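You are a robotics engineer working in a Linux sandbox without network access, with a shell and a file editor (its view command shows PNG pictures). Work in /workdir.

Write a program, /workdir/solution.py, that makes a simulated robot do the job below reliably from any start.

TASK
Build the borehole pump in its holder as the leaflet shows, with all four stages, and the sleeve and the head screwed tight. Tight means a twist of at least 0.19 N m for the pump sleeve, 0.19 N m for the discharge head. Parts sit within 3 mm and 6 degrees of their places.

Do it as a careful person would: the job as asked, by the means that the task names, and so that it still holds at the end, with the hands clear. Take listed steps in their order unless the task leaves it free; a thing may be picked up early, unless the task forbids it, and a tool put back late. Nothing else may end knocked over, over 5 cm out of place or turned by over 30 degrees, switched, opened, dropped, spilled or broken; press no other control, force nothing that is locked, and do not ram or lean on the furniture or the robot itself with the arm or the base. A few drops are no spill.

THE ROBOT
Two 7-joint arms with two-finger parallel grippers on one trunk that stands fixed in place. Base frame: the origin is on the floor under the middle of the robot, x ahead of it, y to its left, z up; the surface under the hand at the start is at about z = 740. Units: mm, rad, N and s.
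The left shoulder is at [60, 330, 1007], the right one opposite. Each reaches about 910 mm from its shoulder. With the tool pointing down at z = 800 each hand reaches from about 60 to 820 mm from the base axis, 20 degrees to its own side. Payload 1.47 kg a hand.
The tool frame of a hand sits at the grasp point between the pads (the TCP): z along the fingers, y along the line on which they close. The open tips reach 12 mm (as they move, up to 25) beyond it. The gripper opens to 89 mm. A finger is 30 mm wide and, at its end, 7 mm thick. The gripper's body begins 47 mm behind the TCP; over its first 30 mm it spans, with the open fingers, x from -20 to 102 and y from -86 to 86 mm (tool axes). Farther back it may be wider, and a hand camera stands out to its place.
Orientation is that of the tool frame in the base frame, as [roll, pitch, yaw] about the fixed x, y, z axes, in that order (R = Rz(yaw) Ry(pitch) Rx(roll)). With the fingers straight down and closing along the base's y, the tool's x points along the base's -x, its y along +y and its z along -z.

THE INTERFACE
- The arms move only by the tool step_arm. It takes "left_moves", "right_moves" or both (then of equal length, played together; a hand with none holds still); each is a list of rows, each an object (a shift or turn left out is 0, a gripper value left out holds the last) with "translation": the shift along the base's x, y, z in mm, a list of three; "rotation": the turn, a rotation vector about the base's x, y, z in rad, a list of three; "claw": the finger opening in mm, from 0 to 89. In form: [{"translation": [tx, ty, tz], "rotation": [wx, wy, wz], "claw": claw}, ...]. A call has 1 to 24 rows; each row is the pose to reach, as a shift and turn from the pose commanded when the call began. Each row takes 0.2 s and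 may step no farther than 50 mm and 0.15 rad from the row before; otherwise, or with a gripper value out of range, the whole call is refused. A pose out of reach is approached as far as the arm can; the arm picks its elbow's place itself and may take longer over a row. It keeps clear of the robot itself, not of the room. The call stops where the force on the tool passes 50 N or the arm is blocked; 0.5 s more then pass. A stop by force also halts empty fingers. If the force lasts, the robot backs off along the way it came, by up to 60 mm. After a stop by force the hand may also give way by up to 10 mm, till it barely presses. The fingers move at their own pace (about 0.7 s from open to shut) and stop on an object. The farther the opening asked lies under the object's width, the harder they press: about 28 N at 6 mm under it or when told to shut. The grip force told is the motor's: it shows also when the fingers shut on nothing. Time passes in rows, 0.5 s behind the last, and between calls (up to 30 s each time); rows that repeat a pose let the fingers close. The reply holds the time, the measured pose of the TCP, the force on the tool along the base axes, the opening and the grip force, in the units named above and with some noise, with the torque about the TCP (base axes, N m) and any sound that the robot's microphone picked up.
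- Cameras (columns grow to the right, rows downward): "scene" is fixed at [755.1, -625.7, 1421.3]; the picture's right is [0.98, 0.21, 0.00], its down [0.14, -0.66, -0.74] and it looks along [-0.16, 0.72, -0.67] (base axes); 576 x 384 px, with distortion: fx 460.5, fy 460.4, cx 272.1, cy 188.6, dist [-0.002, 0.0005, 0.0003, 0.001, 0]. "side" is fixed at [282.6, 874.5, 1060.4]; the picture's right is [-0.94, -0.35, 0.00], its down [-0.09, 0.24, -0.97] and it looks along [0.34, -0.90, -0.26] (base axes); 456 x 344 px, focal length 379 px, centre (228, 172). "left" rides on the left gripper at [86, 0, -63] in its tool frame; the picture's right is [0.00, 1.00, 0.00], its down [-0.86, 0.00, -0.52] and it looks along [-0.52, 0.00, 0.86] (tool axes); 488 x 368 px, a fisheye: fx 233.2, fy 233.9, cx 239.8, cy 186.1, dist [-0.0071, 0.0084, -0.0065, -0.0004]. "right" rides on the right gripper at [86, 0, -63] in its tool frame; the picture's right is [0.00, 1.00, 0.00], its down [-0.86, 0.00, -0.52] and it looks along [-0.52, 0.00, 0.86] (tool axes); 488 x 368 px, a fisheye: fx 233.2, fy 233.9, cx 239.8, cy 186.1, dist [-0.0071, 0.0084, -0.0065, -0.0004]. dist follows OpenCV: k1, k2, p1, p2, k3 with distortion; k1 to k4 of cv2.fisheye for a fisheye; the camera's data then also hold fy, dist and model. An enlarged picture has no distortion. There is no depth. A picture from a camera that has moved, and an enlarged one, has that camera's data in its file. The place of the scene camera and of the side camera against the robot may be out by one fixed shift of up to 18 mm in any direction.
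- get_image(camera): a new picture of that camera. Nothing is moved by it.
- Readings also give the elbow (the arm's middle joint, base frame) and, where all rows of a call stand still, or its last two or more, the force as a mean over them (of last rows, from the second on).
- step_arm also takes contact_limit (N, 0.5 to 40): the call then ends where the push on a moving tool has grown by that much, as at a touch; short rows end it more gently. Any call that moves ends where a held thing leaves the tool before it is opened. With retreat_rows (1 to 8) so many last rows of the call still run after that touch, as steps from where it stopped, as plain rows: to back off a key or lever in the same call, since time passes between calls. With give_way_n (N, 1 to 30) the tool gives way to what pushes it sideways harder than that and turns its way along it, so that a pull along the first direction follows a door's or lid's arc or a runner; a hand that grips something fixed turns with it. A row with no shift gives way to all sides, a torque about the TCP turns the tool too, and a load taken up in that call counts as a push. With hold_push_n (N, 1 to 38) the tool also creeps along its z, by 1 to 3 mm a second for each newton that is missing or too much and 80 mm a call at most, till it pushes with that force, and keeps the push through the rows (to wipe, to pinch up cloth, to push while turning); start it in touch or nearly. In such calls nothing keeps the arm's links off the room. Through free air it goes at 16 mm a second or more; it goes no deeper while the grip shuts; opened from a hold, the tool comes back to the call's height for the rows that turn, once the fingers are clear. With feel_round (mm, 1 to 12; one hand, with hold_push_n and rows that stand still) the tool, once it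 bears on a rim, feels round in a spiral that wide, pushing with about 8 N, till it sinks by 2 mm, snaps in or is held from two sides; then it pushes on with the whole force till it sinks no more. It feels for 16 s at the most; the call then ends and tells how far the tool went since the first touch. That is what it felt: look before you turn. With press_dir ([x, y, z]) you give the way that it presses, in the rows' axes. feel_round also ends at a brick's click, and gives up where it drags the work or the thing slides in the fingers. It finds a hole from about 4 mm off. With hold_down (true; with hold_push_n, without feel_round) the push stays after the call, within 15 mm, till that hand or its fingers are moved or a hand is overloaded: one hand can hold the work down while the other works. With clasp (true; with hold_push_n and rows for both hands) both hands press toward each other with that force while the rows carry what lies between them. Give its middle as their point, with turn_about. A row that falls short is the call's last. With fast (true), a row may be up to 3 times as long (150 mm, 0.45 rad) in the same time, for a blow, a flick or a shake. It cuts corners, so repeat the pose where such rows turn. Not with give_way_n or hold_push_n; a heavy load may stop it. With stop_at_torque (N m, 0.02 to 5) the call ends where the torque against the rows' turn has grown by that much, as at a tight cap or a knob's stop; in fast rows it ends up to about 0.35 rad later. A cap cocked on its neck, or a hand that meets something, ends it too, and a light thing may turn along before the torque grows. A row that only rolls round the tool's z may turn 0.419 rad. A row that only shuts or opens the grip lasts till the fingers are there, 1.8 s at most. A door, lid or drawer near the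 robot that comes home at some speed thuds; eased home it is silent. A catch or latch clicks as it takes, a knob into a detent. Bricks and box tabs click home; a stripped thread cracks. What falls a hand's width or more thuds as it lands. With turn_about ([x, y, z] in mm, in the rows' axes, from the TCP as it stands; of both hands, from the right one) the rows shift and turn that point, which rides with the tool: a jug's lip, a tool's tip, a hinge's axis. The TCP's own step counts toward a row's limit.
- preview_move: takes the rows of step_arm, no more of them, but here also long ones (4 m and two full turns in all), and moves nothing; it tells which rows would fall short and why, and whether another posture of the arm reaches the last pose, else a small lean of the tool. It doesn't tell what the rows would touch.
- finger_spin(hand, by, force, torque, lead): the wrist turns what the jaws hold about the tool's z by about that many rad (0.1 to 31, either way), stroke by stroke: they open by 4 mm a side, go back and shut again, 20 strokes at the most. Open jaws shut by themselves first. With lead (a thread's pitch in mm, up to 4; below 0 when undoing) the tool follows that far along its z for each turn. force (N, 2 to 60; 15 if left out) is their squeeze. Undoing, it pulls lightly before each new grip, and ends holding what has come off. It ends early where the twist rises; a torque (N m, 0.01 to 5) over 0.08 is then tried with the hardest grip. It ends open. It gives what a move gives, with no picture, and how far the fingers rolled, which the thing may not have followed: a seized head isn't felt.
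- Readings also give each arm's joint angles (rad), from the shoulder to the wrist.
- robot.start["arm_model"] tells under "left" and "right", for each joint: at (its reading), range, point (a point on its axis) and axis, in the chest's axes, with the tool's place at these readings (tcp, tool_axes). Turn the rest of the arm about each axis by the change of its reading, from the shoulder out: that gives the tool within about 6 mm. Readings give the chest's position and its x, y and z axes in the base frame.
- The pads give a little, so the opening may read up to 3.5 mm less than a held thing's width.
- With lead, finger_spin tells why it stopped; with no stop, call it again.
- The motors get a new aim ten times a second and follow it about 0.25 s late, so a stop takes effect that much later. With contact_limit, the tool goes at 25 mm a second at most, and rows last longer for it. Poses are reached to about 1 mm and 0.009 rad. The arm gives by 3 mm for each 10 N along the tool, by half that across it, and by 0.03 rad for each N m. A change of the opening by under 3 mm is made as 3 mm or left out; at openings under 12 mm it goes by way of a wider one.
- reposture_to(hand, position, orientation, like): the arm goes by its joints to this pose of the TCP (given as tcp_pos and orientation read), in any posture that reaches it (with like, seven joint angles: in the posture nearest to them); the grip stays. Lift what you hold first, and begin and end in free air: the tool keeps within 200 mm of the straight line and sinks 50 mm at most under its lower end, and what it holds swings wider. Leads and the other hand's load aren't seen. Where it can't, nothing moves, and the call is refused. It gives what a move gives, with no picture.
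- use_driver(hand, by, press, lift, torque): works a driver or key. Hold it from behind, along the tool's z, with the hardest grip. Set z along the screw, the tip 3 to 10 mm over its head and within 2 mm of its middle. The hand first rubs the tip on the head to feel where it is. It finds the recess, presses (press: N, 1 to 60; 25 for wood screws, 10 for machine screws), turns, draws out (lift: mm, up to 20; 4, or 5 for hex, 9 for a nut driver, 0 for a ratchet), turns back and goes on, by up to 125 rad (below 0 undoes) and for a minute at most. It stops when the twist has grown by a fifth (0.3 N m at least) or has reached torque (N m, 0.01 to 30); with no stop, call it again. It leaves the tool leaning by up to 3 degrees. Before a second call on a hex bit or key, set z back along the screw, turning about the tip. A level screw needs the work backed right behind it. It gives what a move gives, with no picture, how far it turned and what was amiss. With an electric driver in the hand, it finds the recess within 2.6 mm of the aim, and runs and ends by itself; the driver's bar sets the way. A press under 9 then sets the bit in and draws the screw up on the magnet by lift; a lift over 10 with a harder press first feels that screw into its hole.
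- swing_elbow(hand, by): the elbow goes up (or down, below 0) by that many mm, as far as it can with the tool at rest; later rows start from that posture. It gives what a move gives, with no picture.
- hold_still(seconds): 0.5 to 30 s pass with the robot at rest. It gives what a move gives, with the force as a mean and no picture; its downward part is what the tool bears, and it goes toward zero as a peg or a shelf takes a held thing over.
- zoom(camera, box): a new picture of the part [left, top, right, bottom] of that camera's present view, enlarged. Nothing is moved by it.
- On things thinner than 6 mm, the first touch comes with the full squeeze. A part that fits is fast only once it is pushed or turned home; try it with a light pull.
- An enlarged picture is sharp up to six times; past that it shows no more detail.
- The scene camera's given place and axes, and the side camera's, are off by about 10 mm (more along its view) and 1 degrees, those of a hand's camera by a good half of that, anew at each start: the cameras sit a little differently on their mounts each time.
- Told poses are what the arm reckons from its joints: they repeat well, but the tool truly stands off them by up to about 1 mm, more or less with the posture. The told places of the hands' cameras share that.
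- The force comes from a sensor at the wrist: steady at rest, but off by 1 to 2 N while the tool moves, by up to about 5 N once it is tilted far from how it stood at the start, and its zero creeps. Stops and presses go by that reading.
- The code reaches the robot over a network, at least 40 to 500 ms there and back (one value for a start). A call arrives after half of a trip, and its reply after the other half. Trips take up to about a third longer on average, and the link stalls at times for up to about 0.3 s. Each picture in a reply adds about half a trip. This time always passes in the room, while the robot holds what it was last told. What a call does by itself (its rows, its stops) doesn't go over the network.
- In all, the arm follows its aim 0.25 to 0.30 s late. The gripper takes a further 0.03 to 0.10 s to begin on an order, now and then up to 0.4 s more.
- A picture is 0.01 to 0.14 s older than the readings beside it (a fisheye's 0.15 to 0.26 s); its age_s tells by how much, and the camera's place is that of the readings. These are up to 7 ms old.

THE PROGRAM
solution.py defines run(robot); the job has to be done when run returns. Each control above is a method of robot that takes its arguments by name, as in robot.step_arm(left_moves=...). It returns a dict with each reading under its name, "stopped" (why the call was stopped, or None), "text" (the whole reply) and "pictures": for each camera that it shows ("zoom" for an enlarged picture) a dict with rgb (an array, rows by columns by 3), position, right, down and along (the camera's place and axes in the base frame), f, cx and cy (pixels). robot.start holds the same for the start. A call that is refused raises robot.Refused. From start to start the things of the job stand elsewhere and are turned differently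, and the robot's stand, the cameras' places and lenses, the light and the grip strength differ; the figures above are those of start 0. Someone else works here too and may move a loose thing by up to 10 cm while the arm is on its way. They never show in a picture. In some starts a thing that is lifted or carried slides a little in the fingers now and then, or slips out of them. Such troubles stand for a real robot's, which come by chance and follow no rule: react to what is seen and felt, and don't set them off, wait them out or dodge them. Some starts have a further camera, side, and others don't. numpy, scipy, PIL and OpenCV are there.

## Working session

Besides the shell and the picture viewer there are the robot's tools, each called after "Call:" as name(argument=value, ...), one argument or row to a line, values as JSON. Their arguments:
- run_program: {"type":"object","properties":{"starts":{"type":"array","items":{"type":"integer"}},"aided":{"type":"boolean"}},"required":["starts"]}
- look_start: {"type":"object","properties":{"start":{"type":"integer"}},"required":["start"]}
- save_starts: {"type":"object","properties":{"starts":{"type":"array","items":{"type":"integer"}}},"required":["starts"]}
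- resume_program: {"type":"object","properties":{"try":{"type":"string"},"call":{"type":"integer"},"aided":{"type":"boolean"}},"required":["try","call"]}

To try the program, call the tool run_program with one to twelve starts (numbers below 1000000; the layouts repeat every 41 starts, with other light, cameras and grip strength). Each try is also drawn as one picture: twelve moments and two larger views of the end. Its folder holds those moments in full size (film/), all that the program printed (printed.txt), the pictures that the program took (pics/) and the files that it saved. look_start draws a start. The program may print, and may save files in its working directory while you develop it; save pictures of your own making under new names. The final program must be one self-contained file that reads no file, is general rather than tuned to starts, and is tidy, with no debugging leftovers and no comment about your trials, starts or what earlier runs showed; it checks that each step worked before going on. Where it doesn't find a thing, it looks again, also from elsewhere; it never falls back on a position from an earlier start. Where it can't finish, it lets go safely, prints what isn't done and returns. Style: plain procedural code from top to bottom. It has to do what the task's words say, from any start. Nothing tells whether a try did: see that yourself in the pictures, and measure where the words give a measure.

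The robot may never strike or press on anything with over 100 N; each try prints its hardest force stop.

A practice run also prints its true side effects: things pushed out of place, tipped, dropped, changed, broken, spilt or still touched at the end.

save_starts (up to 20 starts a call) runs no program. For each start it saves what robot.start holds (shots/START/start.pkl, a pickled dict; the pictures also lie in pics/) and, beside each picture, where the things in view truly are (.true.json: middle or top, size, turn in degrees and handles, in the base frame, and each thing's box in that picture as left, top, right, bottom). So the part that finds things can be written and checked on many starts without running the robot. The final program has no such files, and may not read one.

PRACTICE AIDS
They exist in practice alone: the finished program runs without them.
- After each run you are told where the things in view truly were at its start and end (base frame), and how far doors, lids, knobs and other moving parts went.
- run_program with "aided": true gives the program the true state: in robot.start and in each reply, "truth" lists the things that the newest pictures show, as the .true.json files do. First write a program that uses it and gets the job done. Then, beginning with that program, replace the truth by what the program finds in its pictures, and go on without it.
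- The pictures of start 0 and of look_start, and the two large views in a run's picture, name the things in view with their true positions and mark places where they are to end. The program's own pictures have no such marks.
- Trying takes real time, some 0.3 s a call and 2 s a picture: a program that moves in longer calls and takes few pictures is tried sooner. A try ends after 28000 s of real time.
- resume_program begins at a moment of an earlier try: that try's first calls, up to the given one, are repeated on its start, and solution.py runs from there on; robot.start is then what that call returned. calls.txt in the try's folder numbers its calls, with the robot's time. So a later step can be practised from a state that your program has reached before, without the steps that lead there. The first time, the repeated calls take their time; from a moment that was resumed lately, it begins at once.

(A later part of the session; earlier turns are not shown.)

Call:
run_program(
  starts=[100041,100042,100043,100044,100045,100046,100047,100048,100049,100050,100051,100052],
)

```text
start 100041: the program ran to its end; ended at 997 s after 473 calls; force stops 0; side effects: none; picture: runs/069_start100041/film.png
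truly, at the start (base frame, mm): inlet body middle [673.0, -130.0, 813.0], turned -121.0 degrees; inlet screen middle [391.0, 56.0, 752.0], turned 75.0 degrees; stage impeller middle [571.0, 363.0, 749.0], turned -116.0 degrees; stage diffuser middle [556.0, 257.0, 750.0], turned 145.0 degrees; stage impeller middle [469.0, 280.0, 749.0], turned 83.0 degrees; stage diffuser middle [490.0, -133.0, 750.0], turned 31.0 degrees; stage impeller middle [703.0, 363.0, 749.0], turned 179.0 degrees; stage diffuser middle [662.0, 9.0, 750.0], turned 151.0 degrees; stage impeller middle [713.0, 154.0, 749.0], turned 1.0 degrees; stage diffuser middle [574.0, -183.0, 750.0], turned 3.0 degrees; bearing spider middle [504.0, 172.0, 748.0], turned -1.0 degrees; flanged shaft bush middle [456.0, 12.0, 752.0], turned 87.0 degrees; valve seat middle [463.0, -254.0, 749.0], turned 104.0 degrees; valve poppet middle [779.0, -185.0, 754.0], turned -132.0 degrees; pump sleeve middle [564.0, -333.0, 769.0], turned 157.0 degrees; discharge head middle [780.0, -81.0, 762.0], turned 124.0 degrees
truly, at the end (base frame, mm): inlet body middle [570.0, 80.0, 821.0], turned -92.0 degrees; inlet screen middle [570.0, 79.0, 770.0], turned -88.0 degrees; stage impeller middle [570.0, 79.0, 803.0], turned -33.0 degrees; stage diffuser middle [569.0, 79.0, 864.0], turned -140.0 degrees; stage impeller middle [570.0, 79.0, 863.0], turned 149.0 degrees; stage diffuser middle [570.0, 79.0, 844.0], turned 149.0 degrees; stage impeller middle [570.0, 79.0, 843.0], turned -92.0 degrees; stage diffuser middle [570.0, 80.0, 804.0], turned 164.0 degrees; stage impeller middle [570.0, 79.0, 823.0], turned 88.0 degrees; stage diffuser middle [570.0, 79.0, 824.0], turned 120.0 degrees; bearing spider middle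 [570.0, 79.0, 882.0], turned -63.0 degrees; flanged shaft bush middle [570.0, 79.0, 886.0], turned -168.0 degrees; valve seat middle [570.0, 79.0, 899.0], turned 149.0 degrees; valve poppet middle [570.0, 80.0, 915.0], turned -61.0 degrees; pump sleeve middle [570.0, 80.0, 850.0], turned -31.0 degrees; discharge head middle [570.0, 80.0, 932.0], turned 151.0 degrees
The pump is built, with the sleeve and the head screwed tight.

start 100042: the program ran to its end; ended at 860 s after 472 calls; force stops 0; side effects: none; picture: runs/069_start100042/film.png
truly, at the start (base frame, mm): inlet body middle [675.0, 74.0, 813.0], turned 171.0 degrees; inlet screen middle [508.0, 302.0, 752.0], turned 139.0 degrees; stage impeller middle [497.0, 101.0, 749.0], turned -107.0 degrees; stage diffuser middle [550.0, -82.0, 750.0], turned -15.0 degrees; stage impeller middle [720.0, 206.0, 749.0], turned 99.0 degrees; stage diffuser middle [511.0, -198.0, 750.0], turned 109.0 degrees; stage impeller middle [467.0, -77.0, 749.0], turned -142.0 degrees; stage diffuser middle [447.0, -324.0, 750.0], turned 28.0 degrees; stage impeller middle [635.0, 199.0, 749.0], turned 90.0 degrees; stage diffuser middle [705.0, -332.0, 750.0], turned -125.0 degrees; bearing spider middle [454.0, 392.0, 748.0], turned -147.0 degrees; flanged shaft bush middle [460.0, 193.0, 752.0], turned 67.0 degrees; valve seat middle [307.0, -78.0, 749.0], turned 152.0 degrees; valve poppet middle [540.0, 168.0, 754.0], turned 51.0 degrees; pump sleeve middle [662.0, -62.0, 769.0], turned 17.0 degrees; discharge head middle [710.0, -206.0, 762.0], turned 118.0 degrees
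truly, at the end (base frame, mm): inlet body middle [570.0, 29.0, 821.0], turned 91.0 degrees; inlet screen middle [570.0, 29.0, 770.0], turned 126.0 degrees; stage impeller middle [570.0, 29.0, 803.0], turned -149.0 degrees; stage diffuser middle [570.0, 29.0, 804.0], turned 59.0 degrees; stage impeller middle [570.0, 29.0, 843.0], turned -151.0 degrees; stage diffuser middle [570.0, 29.0, 844.0], turned -147.0 degrees; stage impeller middle [570.0, 29.0, 863.0], turned -29.0 degrees; stage diffuser middle [569.0, 29.0, 864.0], turned 133.0 degrees; stage impeller middle [570.0, 29.0, 823.0], turned 151.0 degrees; stage diffuser middle [570.0, 29.0, 824.0], turned -7.0 degrees; bearing spider middle [570.0, 29.0, 882.0], turned 167.0 degrees; flanged shaft bush middle [570.0, 29.0, 886.0], turned 159.0 degrees; valve seat middle [569.0, 29.0, 899.0], turned 121.0 degrees; valve poppet middle [569.0, 28.0, 915.0], turned 142.0 degrees; pump sleeve middle [570.0, 29.0, 850.0], turned -34.0 degrees; discharge head middle [570.0, 29.0, 932.0], turned -121.0 degrees
The pump is built, with the sleeve and the head screwed tight.

start 100043: the program ran to its end; ended at 918 s after 481 calls; force stops 0; side effects: none; picture: runs/069_start100043/film.png
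truly, at the start (base frame, mm): inlet body middle [498.0, 360.0, 813.0], turned 167.0 degrees; inlet screen middle [643.0, 252.0, 752.0], turned 135.0 degrees; stage impeller middle [524.0, 251.0, 749.0], turned -144.0 degrees; stage diffuser middle [498.0, 92.0, 750.0], turned 159.0 degrees; stage impeller middle [576.0, 367.0, 749.0], turned -98.0 degrees; stage diffuser middle [711.0, -137.0, 750.0], turned 145.0 degrees; stage impeller middle [282.0, 317.0, 749.0], turned -149.0 degrees; stage diffuser middle [471.0, -207.0, 750.0], turned -16.0 degrees; stage impeller middle [416.0, 91.0, 749.0], turned 100.0 degrees; stage diffuser middle [534.0, -129.0, 750.0], turned 18.0 degrees; bearing spider middle [721.0, 344.0, 748.0], turned 87.0 degrees; flanged shaft bush middle [683.0, 542.0, 752.0], turned 142.0 degrees; valve seat middle [579.0, -238.0, 749.0], turned -95.0 degrees; valve poppet middle [530.0, -45.0, 754.0], turned -80.0 degrees; pump sleeve middle [656.0, 23.0, 769.0], turned -27.0 degrees; discharge head middle [774.0, -38.0, 762.0], turned 167.0 degrees
truly, at the end (base frame, mm): inlet body middle [570.0, 130.0, 821.0], turned 89.0 degrees; inlet screen middle [570.0, 130.0, 770.0], turned 93.0 degrees; stage impeller middle [570.0, 131.0, 823.0], turned -32.0 degrees; stage diffuser middle [570.0, 130.0, 804.0], turned 143.0 degrees; stage impeller middle [570.0, 130.0, 803.0], turned -33.0 degrees; stage diffuser middle [570.0, 131.0, 844.0], turned -110.0 degrees; stage impeller middle [570.0, 130.0, 863.0], turned 30.0 degrees; stage diffuser middle [570.0, 131.0, 864.0], turned -61.0 degrees; stage impeller middle [570.0, 130.0, 843.0], turned 31.0 degrees; stage diffuser middle [570.0, 131.0, 824.0], turned 136.0 degrees; bearing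 spider middle [570.0, 130.0, 882.0], turned 164.0 degrees; flanged shaft bush middle [570.0, 130.0, 886.0], turned -159.0 degrees; valve seat middle [570.0, 130.0, 899.0], turned 10.0 degrees; valve poppet middle [570.0, 131.0, 915.0], turned 41.0 degrees; pump sleeve middle [570.0, 130.0, 850.0], turned -16.0 degrees; discharge head middle [570.0, 130.0, 932.0], turned 167.0 degrees
The pump is built, with the sleeve and the head screwed tight.

start 100044: the program ran to its end; ended at 992 s after 543 calls; force stops 0; side effects: none; picture: runs/069_start100044/film.png
truly, at the start (base frame, mm): inlet body middle [714.0, 321.0, 813.0], turned -107.0 degrees; inlet screen middle [766.0, 477.0, 752.0], turned 84.0 degrees; stage impeller middle [491.0, 75.0, 749.0], turned 27.0 degrees; stage diffuser middle [670.0, -186.0, 750.0], turned -20.0 degrees; stage impeller middle [790.0, 224.0, 749.0], turned -118.0 degrees; stage diffuser middle [587.0, 65.0, 750.0], turned -102.0 degrees; stage impeller middle [560.0, 147.0, 749.0], turned 11.0 degrees; stage diffuser middle [650.0, -316.0, 750.0], turned -3.0 degrees; stage impeller middle [609.0, 446.0, 749.0], turned 123.0 degrees; stage diffuser middle [733.0, -343.0, 750.0], turned -87.0 degrees; bearing spider middle [517.0, 283.0, 748.0], turned 81.0 degrees; flanged shaft bush middle [681.0, 162.0, 752.0], turned -136.0 degrees; valve seat middle [509.0, -221.0, 749.0], turned 101.0 degrees; valve poppet middle [780.0, -201.0, 754.0], turned -171.0 degrees; pump sleeve middle [857.0, -86.0, 769.0], turned -6.0 degrees; discharge head middle [787.0, 91.0, 762.0], turned 110.0 degrees
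truly, at the end (base frame, mm): inlet body middle [670.0, 79.0, 821.0], turned -88.0 degrees; inlet screen middle [670.0, 80.0, 770.0], turned 60.0 degrees; stage impeller middle [670.0, 79.0, 843.0], turned 92.0 degrees; stage diffuser middle [670.0, 80.0, 864.0], turned 72.0 degrees; stage impeller middle [670.0, 79.0, 863.0], turned -88.0 degrees; stage diffuser middle [670.0, 79.0, 804.0], turned -100.0 degrees; stage impeller middle [670.0, 79.0, 803.0], turned 95.0 degrees; stage diffuser middle [670.0, 79.0, 824.0], turned 104.0 degrees; stage impeller middle [670.0, 79.0, 823.0], turned -148.0 degrees; stage diffuser middle [670.0, 80.0, 844.0], turned 33.0 degrees; bearing spider middle [670.0, 79.0, 882.0], turned 157.0 degrees; flanged shaft bush middle [670.0, 79.0, 886.0], turned -97.0 degrees; valve seat middle [670.0, 79.0, 899.0], turned -171.0 degrees; valve poppet middle [671.0, 79.0, 915.0], turned -94.0 degrees; pump sleeve middle [670.0, 79.0, 850.0], turned -70.0 degrees; discharge head middle [670.0, 79.0, 932.0], turned -157.0 degrees
The pump is built, with the sleeve and the head screwed tight.

start 100045: the program ran to its end; ended at 904 s after 491 calls; force stops 0; side effects: none; picture: runs/069_start100045/film.png
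truly, at the start (base frame, mm): inlet body middle [668.0, 62.0, 813.0], turned -139.0 degrees; inlet screen middle [502.0, 511.0, 752.0], turned 36.0 degrees; stage impeller middle [729.0, 185.0, 749.0], turned 95.0 degrees; stage diffuser middle [829.0, -43.0, 750.0], turned -157.0 degrees; stage impeller middle [696.0, 314.0, 749.0], turned 91.0 degrees; stage diffuser middle [760.0, 69.0, 750.0], turned 180.0 degrees; stage impeller middle [498.0, 253.0, 749.0], turned 18.0 degrees; stage diffuser middle [496.0, 7.0, 750.0], turned -119.0 degrees; stage impeller middle [646.0, 453.0, 749.0], turned 87.0 degrees; stage diffuser middle [466.0, 173.0, 750.0], turned 174.0 degrees; bearing spider middle [492.0, 375.0, 748.0], turned 120.0 degrees; flanged shaft bush middle [577.0, 290.0, 752.0], turned 177.0 degrees; valve seat middle [410.0, -71.0, 749.0], turned 64.0 degrees; valve poppet middle [639.0, -28.0, 754.0], turned -116.0 degrees; pump sleeve middle [678.0, -172.0, 769.0], turned 85.0 degrees; discharge head middle [518.0, -217.0, 762.0], turned -7.0 degrees
truly, at the end (base frame, mm): inlet body middle [570.0, 130.0, 821.0], turned -92.0 degrees; inlet screen middle [570.0, 130.0, 770.0], turned 161.0 degrees; stage impeller middle [570.0, 130.0, 863.0], turned 149.0 degrees; stage diffuser middle [570.0, 131.0, 864.0], turned -82.0 degrees; stage impeller middle [570.0, 130.0, 843.0], turned -149.0 degrees; stage diffuser middle [570.0, 131.0, 844.0], turned 179.0 degrees; stage impeller middle [570.0, 130.0, 823.0], turned 90.0 degrees; stage diffuser middle [571.0, 130.0, 824.0], turned -3.0 degrees; stage impeller middle [570.0, 130.0, 803.0], turned 147.0 degrees; stage diffuser middle [571.0, 130.0, 804.0], turned -86.0 degrees; bearing spider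 middle [570.0, 130.0, 882.0], turned -165.0 degrees; flanged shaft bush middle [570.0, 130.0, 886.0], turned -85.0 degrees; valve seat middle [570.0, 130.0, 899.0], turned -161.0 degrees; valve poppet middle [570.0, 130.0, 915.0], turned -14.0 degrees; pump sleeve middle [570.0, 130.0, 850.0], turned -17.0 degrees; discharge head middle [570.0, 130.0, 932.0], turned 98.0 degrees
Trying again: the impeller slipped out of the fingers.
The pump is built, with the sleeve and the head screwed tight.

start 100046: the program ran to its end; ended at 921 s after 480 calls; force stops 0; side effects: none; picture: runs/069_start100046/film.png
truly, at the start (base frame, mm): inlet body middle [467.0, 274.0, 813.0], turned 158.0 degrees; inlet screen middle [419.0, 171.0, 752.0], turned 151.0 degrees; stage impeller middle [644.0, 352.0, 749.0], turned -152.0 degrees; stage diffuser middle [464.0, -137.0, 750.0], turned 63.0 degrees; stage impeller middle [520.0, 461.0, 749.0], turned -80.0 degrees; stage diffuser middle [500.0, -43.0, 750.0], turned 46.0 degrees; stage impeller middle [367.0, 82.0, 749.0], turned 163.0 degrees; stage diffuser middle [456.0, -247.0, 750.0], turned -143.0 degrees; stage impeller middle [652.0, 126.0, 749.0], turned 64.0 degrees; stage diffuser middle [542.0, -198.0, 750.0], turned -98.0 degrees; bearing spider middle [612.0, 249.0, 748.0], turned 117.0 degrees; flanged shaft bush middle [543.0, 286.0, 752.0], turned -10.0 degrees; valve seat middle [628.0, -272.0, 749.0], turned 91.0 degrees; valve poppet middle [405.0, -57.0, 754.0], turned -18.0 degrees; pump sleeve middle [663.0, 14.0, 769.0], turned 124.0 degrees; discharge head middle [791.0, -85.0, 762.0], turned 140.0 degrees
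truly, at the end (base frame, mm): inlet body middle [570.0, 80.0, 821.0], turned 92.0 degrees; inlet screen middle [570.0, 81.0, 770.0], turned -12.0 degrees; stage impeller middle [570.0, 80.0, 843.0], turned -88.0 degrees; stage diffuser middle [570.0, 80.0, 804.0], turned -171.0 degrees; stage impeller middle [570.0, 80.0, 823.0], turned -28.0 degrees; stage diffuser middle [570.0, 80.0, 824.0], turned 152.0 degrees; stage impeller middle [570.0, 80.0, 863.0], turned -88.0 degrees; stage diffuser middle [571.0, 80.0, 864.0], turned 158.0 degrees; stage impeller middle [570.0, 80.0, 803.0], turned 32.0 degrees; stage diffuser middle [571.0, 80.0, 844.0], turned 23.0 degrees; bearing spider middle [571.0, 80.0, 882.0], turned -166.0 degrees; flanged shaft bush middle [570.0, 80.0, 886.0], turned 68.0 degrees; valve seat middle [571.0, 80.0, 899.0], turned -132.0 degrees; valve poppet middle [570.0, 80.0, 915.0], turned 107.0 degrees; pump sleeve middle [570.0, 80.0, 850.0], turned -17.0 degrees; discharge head middle [570.0, 80.0, 932.0], turned -158.0 degrees
The pump is built, with the sleeve and the head screwed tight.

start 100047: the program ran to its end; ended at 904 s after 486 calls; force stops 0; side effects: none; picture: runs/069_start100047/film.png
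truly, at the start (base frame, mm): inlet body middle [595.0, 365.0, 813.0], turned 167.0 degrees; inlet screen middle [552.0, 86.0, 752.0], turned 63.0 degrees; stage impeller middle [489.0, -6.0, 749.0], turned 40.0 degrees; stage diffuser middle [733.0, -50.0, 750.0], turned 179.0 degrees; stage impeller middle [611.0, 254.0, 749.0], turned 91.0 degrees; stage diffuser middle [645.0, -146.0, 750.0], turned 178.0 degrees; stage impeller middle [384.0, 173.0, 749.0], turned -30.0 degrees; stage diffuser middle [686.0, 109.0, 750.0], turned -58.0 degrees; stage impeller middle [474.0, 178.0, 749.0], turned -27.0 degrees; stage diffuser middle [802.0, -200.0, 750.0], turned 132.0 degrees; bearing spider middle [469.0, 330.0, 748.0], turned -139.0 degrees; flanged shaft bush middle [394.0, 43.0, 752.0], turned 123.0 degrees; valve seat middle [726.0, -371.0, 749.0], turned 169.0 degrees; valve poppet middle [465.0, -393.0, 754.0], turned -82.0 degrees; pump sleeve middle [487.0, -236.0, 769.0], turned -84.0 degrees; discharge head middle [626.0, -241.0, 762.0], turned 76.0 degrees
truly, at the end (base frame, mm): inlet body middle [570.0, -21.0, 821.0], turned 91.0 degrees; inlet screen middle [570.0, -21.0, 770.0], turned -143.0 degrees; stage impeller middle [570.0, -21.0, 803.0], turned 30.0 degrees; stage diffuser middle [570.0, -21.0, 844.0], turned -118.0 degrees; stage impeller middle [570.0, -21.0, 823.0], turned 150.0 degrees; stage diffuser middle [570.0, -21.0, 824.0], turned -78.0 degrees; stage impeller middle [570.0, -21.0, 863.0], turned 32.0 degrees; stage diffuser middle [570.0, -21.0, 804.0], turned 36.0 degrees; stage impeller middle [570.0, -21.0, 843.0], turned 91.0 degrees; stage diffuser middle [570.0, -21.0, 864.0], turned 177.0 degrees; bearing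 spider middle [570.0, -21.0, 882.0], turned -107.0 degrees; flanged shaft bush middle [570.0, -21.0, 886.0], turned -139.0 degrees; valve seat middle [570.0, -21.0, 899.0], turned -54.0 degrees; valve poppet middle [570.0, -20.0, 915.0], turned 56.0 degrees; pump sleeve middle [570.0, -21.0, 850.0], turned 20.0 degrees; discharge head middle [570.0, -21.0, 932.0], turned -165.0 degrees
The pump is built, with the sleeve and the head screwed tight.

start 100048: the program ran to its end; ended at 991 s after 513 calls; force stops 0; side effects: none; picture: runs/069_start100048/film.png
truly, at the start (base frame, mm): inlet body middle [529.0, 144.0, 813.0], turned 98.0 degrees; inlet screen middle [651.0, 55.0, 752.0], turned -171.0 degrees; stage impeller middle [464.0, -88.0, 749.0], turned 118.0 degrees; stage diffuser middle [729.0, 29.0, 750.0], turned 171.0 degrees; stage impeller middle [497.0, 55.0, 749.0], turned 59.0 degrees; stage diffuser middle [413.0, -284.0, 750.0], turned 31.0 degrees; stage impeller middle [709.0, 314.0, 749.0], turned 123.0 degrees; stage diffuser middle [847.0, -160.0, 750.0], turned -71.0 degrees; stage impeller middle [588.0, 281.0, 749.0], turned -121.0 degrees; stage diffuser middle [586.0, -316.0, 750.0], turned 172.0 degrees; bearing spider middle [731.0, 167.0, 748.0], turned -27.0 degrees; flanged shaft bush middle [481.0, 285.0, 752.0], turned 78.0 degrees; valve seat middle [703.0, -295.0, 749.0], turned -91.0 degrees; valve poppet middle [445.0, -213.0, 754.0], turned -71.0 degrees; pump sleeve middle [561.0, -190.0, 769.0], turned -175.0 degrees; discharge head middle [700.0, -95.0, 762.0], turned -137.0 degrees
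truly, at the end (base frame, mm): inlet body middle [570.0, -20.0, 821.0], turned 89.0 degrees; inlet screen middle [570.0, -20.0, 770.0], turned -39.0 degrees; stage impeller middle [570.0, -20.0, 823.0], turned -149.0 degrees; stage diffuser middle [570.0, -19.0, 844.0], turned -144.0 degrees; stage impeller middle [570.0, -20.0, 803.0], turned 30.0 degrees; stage diffuser middle [571.0, -20.0, 824.0], turned -14.0 degrees; stage impeller middle [570.0, -20.0, 863.0], turned 149.0 degrees; stage diffuser middle [570.0, -19.0, 864.0], turned -87.0 degrees; stage impeller middle [570.0, -19.0, 843.0], turned -31.0 degrees; stage diffuser middle [571.0, -19.0, 804.0], turned -70.0 degrees; bearing spider middle [570.0, -20.0, 882.0], turned 43.0 degrees; flanged shaft bush middle [570.0, -20.0, 886.0], turned 152.0 degrees; valve seat middle [570.0, -19.0, 899.0], turned 29.0 degrees; valve poppet middle [570.0, -19.0, 915.0], turned 31.0 degrees; pump sleeve middle [570.0, -20.0, 850.0], turned 41.0 degrees; discharge head middle [570.0, -20.0, 932.0], turned -97.0 degrees
Trying again: the sleeve slipped out of the fingers.
Trying again: the head is caught on the pump.
The pump is built, with the sleeve and the head screwed tight.

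start 100049: the program ran to its end; ended at 852 s after 476 calls; force stops 0; side effects: none; picture: runs/069_start100049/film.png
truly, at the start (base frame, mm): inlet body middle [668.0, 186.0, 813.0], turned 99.0 degrees; inlet screen middle [540.0, 311.0, 752.0], turned -167.0 degrees; stage impeller middle [464.0, 408.0, 749.0], turned -35.0 degrees; stage diffuser middle [400.0, -67.0, 750.0], turned -147.0 degrees; stage impeller middle [521.0, 221.0, 749.0], turned -174.0 degrees; stage diffuser middle [384.0, 46.0, 750.0], turned 86.0 degrees; stage impeller middle [472.0, 150.0, 749.0], turned 78.0 degrees; stage diffuser middle [627.0, -108.0, 750.0], turned -150.0 degrees; stage impeller middle [299.0, 247.0, 749.0], turned -37.0 degrees; stage diffuser middle [784.0, -168.0, 750.0], turned -130.0 degrees; bearing spider middle [603.0, 418.0, 748.0], turned 31.0 degrees; flanged shaft bush middle [683.0, 391.0, 752.0], turned -175.0 degrees; valve seat middle [354.0, -176.0, 749.0], turned 60.0 degrees; valve poppet middle [614.0, -264.0, 754.0], turned 15.0 degrees; pump sleeve middle [813.0, -35.0, 769.0], turned -97.0 degrees; discharge head middle [598.0, -16.0, 762.0], turned -44.0 degrees
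truly, at the end (base frame, mm): inlet body middle [570.0, 79.0, 821.0], turned 89.0 degrees; inlet screen middle [569.0, 79.0, 770.0], turned 175.0 degrees; stage impeller middle [570.0, 79.0, 843.0], turned -150.0 degrees; stage diffuser middle [570.0, 79.0, 844.0], turned -30.0 degrees; stage impeller middle [570.0, 79.0, 823.0], turned -94.0 degrees; stage diffuser middle [570.0, 79.0, 824.0], turned -173.0 degrees; stage impeller middle [570.0, 79.0, 803.0], turned 89.0 degrees; stage diffuser middle [570.0, 79.0, 804.0], turned -25.0 degrees; stage impeller middle [570.0, 79.0, 863.0], turned 148.0 degrees; stage diffuser middle [570.0, 79.0, 864.0], turned -57.0 degrees; bearing spider middle [570.0, 79.0, 882.0], turned 90.0 degrees; flanged shaft bush middle [570.0, 79.0, 886.0], turned -116.0 degrees; valve seat middle [570.0, 79.0, 899.0], turned 4.0 degrees; valve poppet middle [570.0, 80.0, 915.0], turned 150.0 degrees; pump sleeve middle [570.0, 79.0, 850.0], turned -31.0 degrees; discharge head middle [570.0, 79.0, 932.0], turned 74.0 degrees
The pump is built, with the sleeve and the head screwed tight.

start 100050: the program ran to its end; ended at 961 s after 533 calls; force stops 0; side effects: none; picture: runs/069_start100050/film.png
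truly, at the start (base frame, mm): inlet body middle [690.0, -84.0, 813.0], turned -26.0 degrees; inlet screen middle [423.0, 318.0, 752.0], turned -78.0 degrees; stage impeller middle [664.0, 51.0, 749.0], turned 10.0 degrees; stage diffuser middle [397.0, 72.0, 750.0], turned 82.0 degrees; stage impeller middle [609.0, 275.0, 749.0], turned -127.0 degrees; stage diffuser middle [537.0, -214.0, 750.0], turned -131.0 degrees; stage impeller middle [553.0, 127.0, 749.0], turned -168.0 degrees; stage diffuser middle [652.0, -297.0, 750.0], turned 101.0 degrees; stage impeller middle [681.0, 426.0, 749.0], turned 143.0 degrees; stage diffuser middle [807.0, -134.0, 750.0], turned -136.0 degrees; bearing spider middle [521.0, 267.0, 748.0], turned 163.0 degrees; flanged shaft bush middle [374.0, 200.0, 752.0], turned -20.0 degrees; valve seat middle [386.0, -115.0, 749.0], turned -74.0 degrees; valve poppet middle [611.0, -129.0, 754.0], turned 167.0 degrees; pump sleeve middle [453.0, -400.0, 769.0], turned -136.0 degrees; discharge head middle [777.0, -298.0, 762.0], turned -154.0 degrees
truly, at the end (base frame, mm): inlet body middle [570.0, 29.0, 821.0], turned 88.0 degrees; inlet screen middle [570.0, 29.0, 770.0], turned -123.0 degrees; stage impeller middle [570.0, 29.0, 803.0], turned -31.0 degrees; stage diffuser middle [570.0, 30.0, 844.0], turned -175.0 degrees; stage impeller middle [570.0, 30.0, 863.0], turned -31.0 degrees; stage diffuser middle [570.0, 29.0, 824.0], turned -28.0 degrees; stage impeller middle [570.0, 29.0, 823.0], turned 149.0 degrees; stage diffuser middle [570.0, 29.0, 804.0], turned -141.0 degrees; stage impeller middle [570.0, 29.0, 843.0], turned 148.0 degrees; stage diffuser middle [570.0, 30.0, 864.0], turned -168.0 degrees; bearing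 spider middle [570.0, 29.0, 882.0], turned -125.0 degrees; flanged shaft bush middle [570.0, 30.0, 886.0], turned -129.0 degrees; valve seat middle [570.0, 30.0, 899.0], turned -8.0 degrees; valve poppet middle [570.0, 30.0, 915.0], turned -88.0 degrees; pump sleeve middle [570.0, 29.0, 850.0], turned -43.0 degrees; discharge head middle [570.0, 29.0, 932.0], turned -68.0 degrees
Trying again: the screen slipped out of the fingers.
Trying again: the seat slipped out of the fingers.
The pump is built, with the sleeve and the head screwed tight.

start 100051: the program ran to its end; ended at 1068 s after 552 calls; force stops 0; side effects: none; picture: runs/069_start100051/film.png
truly, at the start (base frame, mm): inlet body middle [555.0, 81.0, 813.0], turned -10.0 degrees; inlet screen middle [655.0, 444.0, 752.0], turned -1.0 degrees; stage impeller middle [424.0, 311.0, 749.0], turned 158.0 degrees; stage diffuser middle [401.0, -89.0, 750.0], turned 96.0 degrees; stage impeller middle [561.0, 400.0, 749.0], turned 10.0 degrees; stage diffuser middle [491.0, -241.0, 750.0], turned -118.0 degrees; stage impeller middle [451.0, 210.0, 749.0], turned -90.0 degrees; stage diffuser middle [537.0, 304.0, 750.0], turned -173.0 degrees; stage impeller middle [492.0, 485.0, 749.0], turned 12.0 degrees; stage diffuser middle [694.0, 112.0, 750.0], turned 163.0 degrees; bearing spider middle [656.0, 287.0, 748.0], turned -49.0 degrees; flanged shaft bush middle [479.0, 566.0, 752.0], turned 102.0 degrees; valve seat middle [712.0, -140.0, 749.0], turned 168.0 degrees; valve poppet middle [503.0, -110.0, 754.0], turned -149.0 degrees; pump sleeve middle [408.0, 34.0, 769.0], turned -152.0 degrees; discharge head middle [804.0, -22.0, 762.0], turned -11.0 degrees
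truly, at the end (base frame, mm): inlet body middle [570.0, 179.0, 821.0], turned -90.0 degrees; inlet screen middle [570.0, 180.0, 770.0], turned -31.0 degrees; stage impeller middle [570.0, 179.0, 863.0], turned -150.0 degrees; stage diffuser middle [570.0, 179.0, 844.0], turned -130.0 degrees; stage impeller middle [570.0, 179.0, 823.0], turned 90.0 degrees; stage diffuser middle [569.0, 179.0, 864.0], turned -14.0 degrees; stage impeller middle [570.0, 179.0, 803.0], turned -30.0 degrees; stage diffuser middle [570.0, 179.0, 804.0], turned -88.0 degrees; stage impeller middle [570.0, 179.0, 843.0], turned 28.0 degrees; stage diffuser middle [570.0, 179.0, 824.0], turned -92.0 degrees; bearing spider middle [569.0, 179.0, 882.0], turned 40.0 degrees; flanged shaft bush middle [570.0, 179.0, 886.0], turned 142.0 degrees; valve seat middle [569.0, 179.0, 899.0], turned -88.0 degrees; valve poppet middle [570.0, 179.0, 915.0], turned -29.0 degrees; pump sleeve middle [570.0, 179.0, 850.0], turned -34.0 degrees; discharge head middle [570.0, 179.0, 932.0], turned 19.0 degrees
Trying again: the body slipped out of the fingers.
Trying again: the sleeve slipped out of the fingers.
The pump is built, with the sleeve and the head screwed tight.

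start 100052: the program ran to its end; ended at 860 s after 488 calls; force stops 0; side effects: none; picture: runs/069_start100052/film.png
truly, at the start (base frame, mm): inlet body middle [624.0, 199.0, 813.0], turned -80.0 degrees; inlet screen middle [753.0, -143.0, 752.0], turned -77.0 degrees; stage impeller middle [447.0, 216.0, 749.0], turned -115.0 degrees; stage diffuser middle [482.0, 132.0, 750.0], turned 74.0 degrees; stage impeller middle [630.0, 333.0, 749.0], turned -20.0 degrees; stage diffuser middle [764.0, -268.0, 750.0], turned 21.0 degrees; stage impeller middle [517.0, 207.0, 749.0], turned 2.0 degrees; stage diffuser middle [709.0, 103.0, 750.0], turned 6.0 degrees; stage impeller middle [527.0, 489.0, 749.0], turned 114.0 degrees; stage diffuser middle [433.0, -131.0, 750.0], turned -83.0 degrees; bearing spider middle [760.0, 324.0, 748.0], turned 129.0 degrees; flanged shaft bush middle [580.0, 413.0, 752.0], turned -48.0 degrees; valve seat middle [533.0, 47.0, 749.0], turned -11.0 degrees; valve poppet middle [553.0, -62.0, 754.0], turned 4.0 degrees; pump sleeve middle [656.0, -198.0, 769.0], turned -171.0 degrees; discharge head middle [722.0, -47.0, 762.0], turned 82.0 degrees
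truly, at the end (base frame, mm): inlet body middle [620.0, 80.0, 821.0], turned -92.0 degrees; inlet screen middle [621.0, 80.0, 770.0], turned -64.0 degrees; stage impeller middle [620.0, 80.0, 863.0], turned 148.0 degrees; stage diffuser middle [621.0, 81.0, 824.0], turned 158.0 degrees; stage impeller middle [620.0, 81.0, 843.0], turned 90.0 degrees; stage diffuser middle [620.0, 81.0, 864.0], turned 109.0 degrees; stage impeller middle [620.0, 81.0, 823.0], turned 28.0 degrees; stage diffuser middle [621.0, 80.0, 804.0], turned -7.0 degrees; stage impeller middle [620.0, 80.0, 803.0], turned 151.0 degrees; stage diffuser middle [621.0, 81.0, 844.0], turned 37.0 degrees; bearing spider middle [621.0, 80.0, 882.0], turned 180.0 degrees; flanged shaft bush middle [620.0, 81.0, 886.0], turned 10.0 degrees; valve seat middle [620.0, 81.0, 899.0], turned -27.0 degrees; valve poppet middle [621.0, 82.0, 915.0], turned 109.0 degrees; pump sleeve middle [620.0, 80.0, 850.0], turned -36.0 degrees; discharge head middle [620.0, 80.0, 932.0], turned 156.0 degrees
The pump is built, with the sleeve and the head screwed tight.
```

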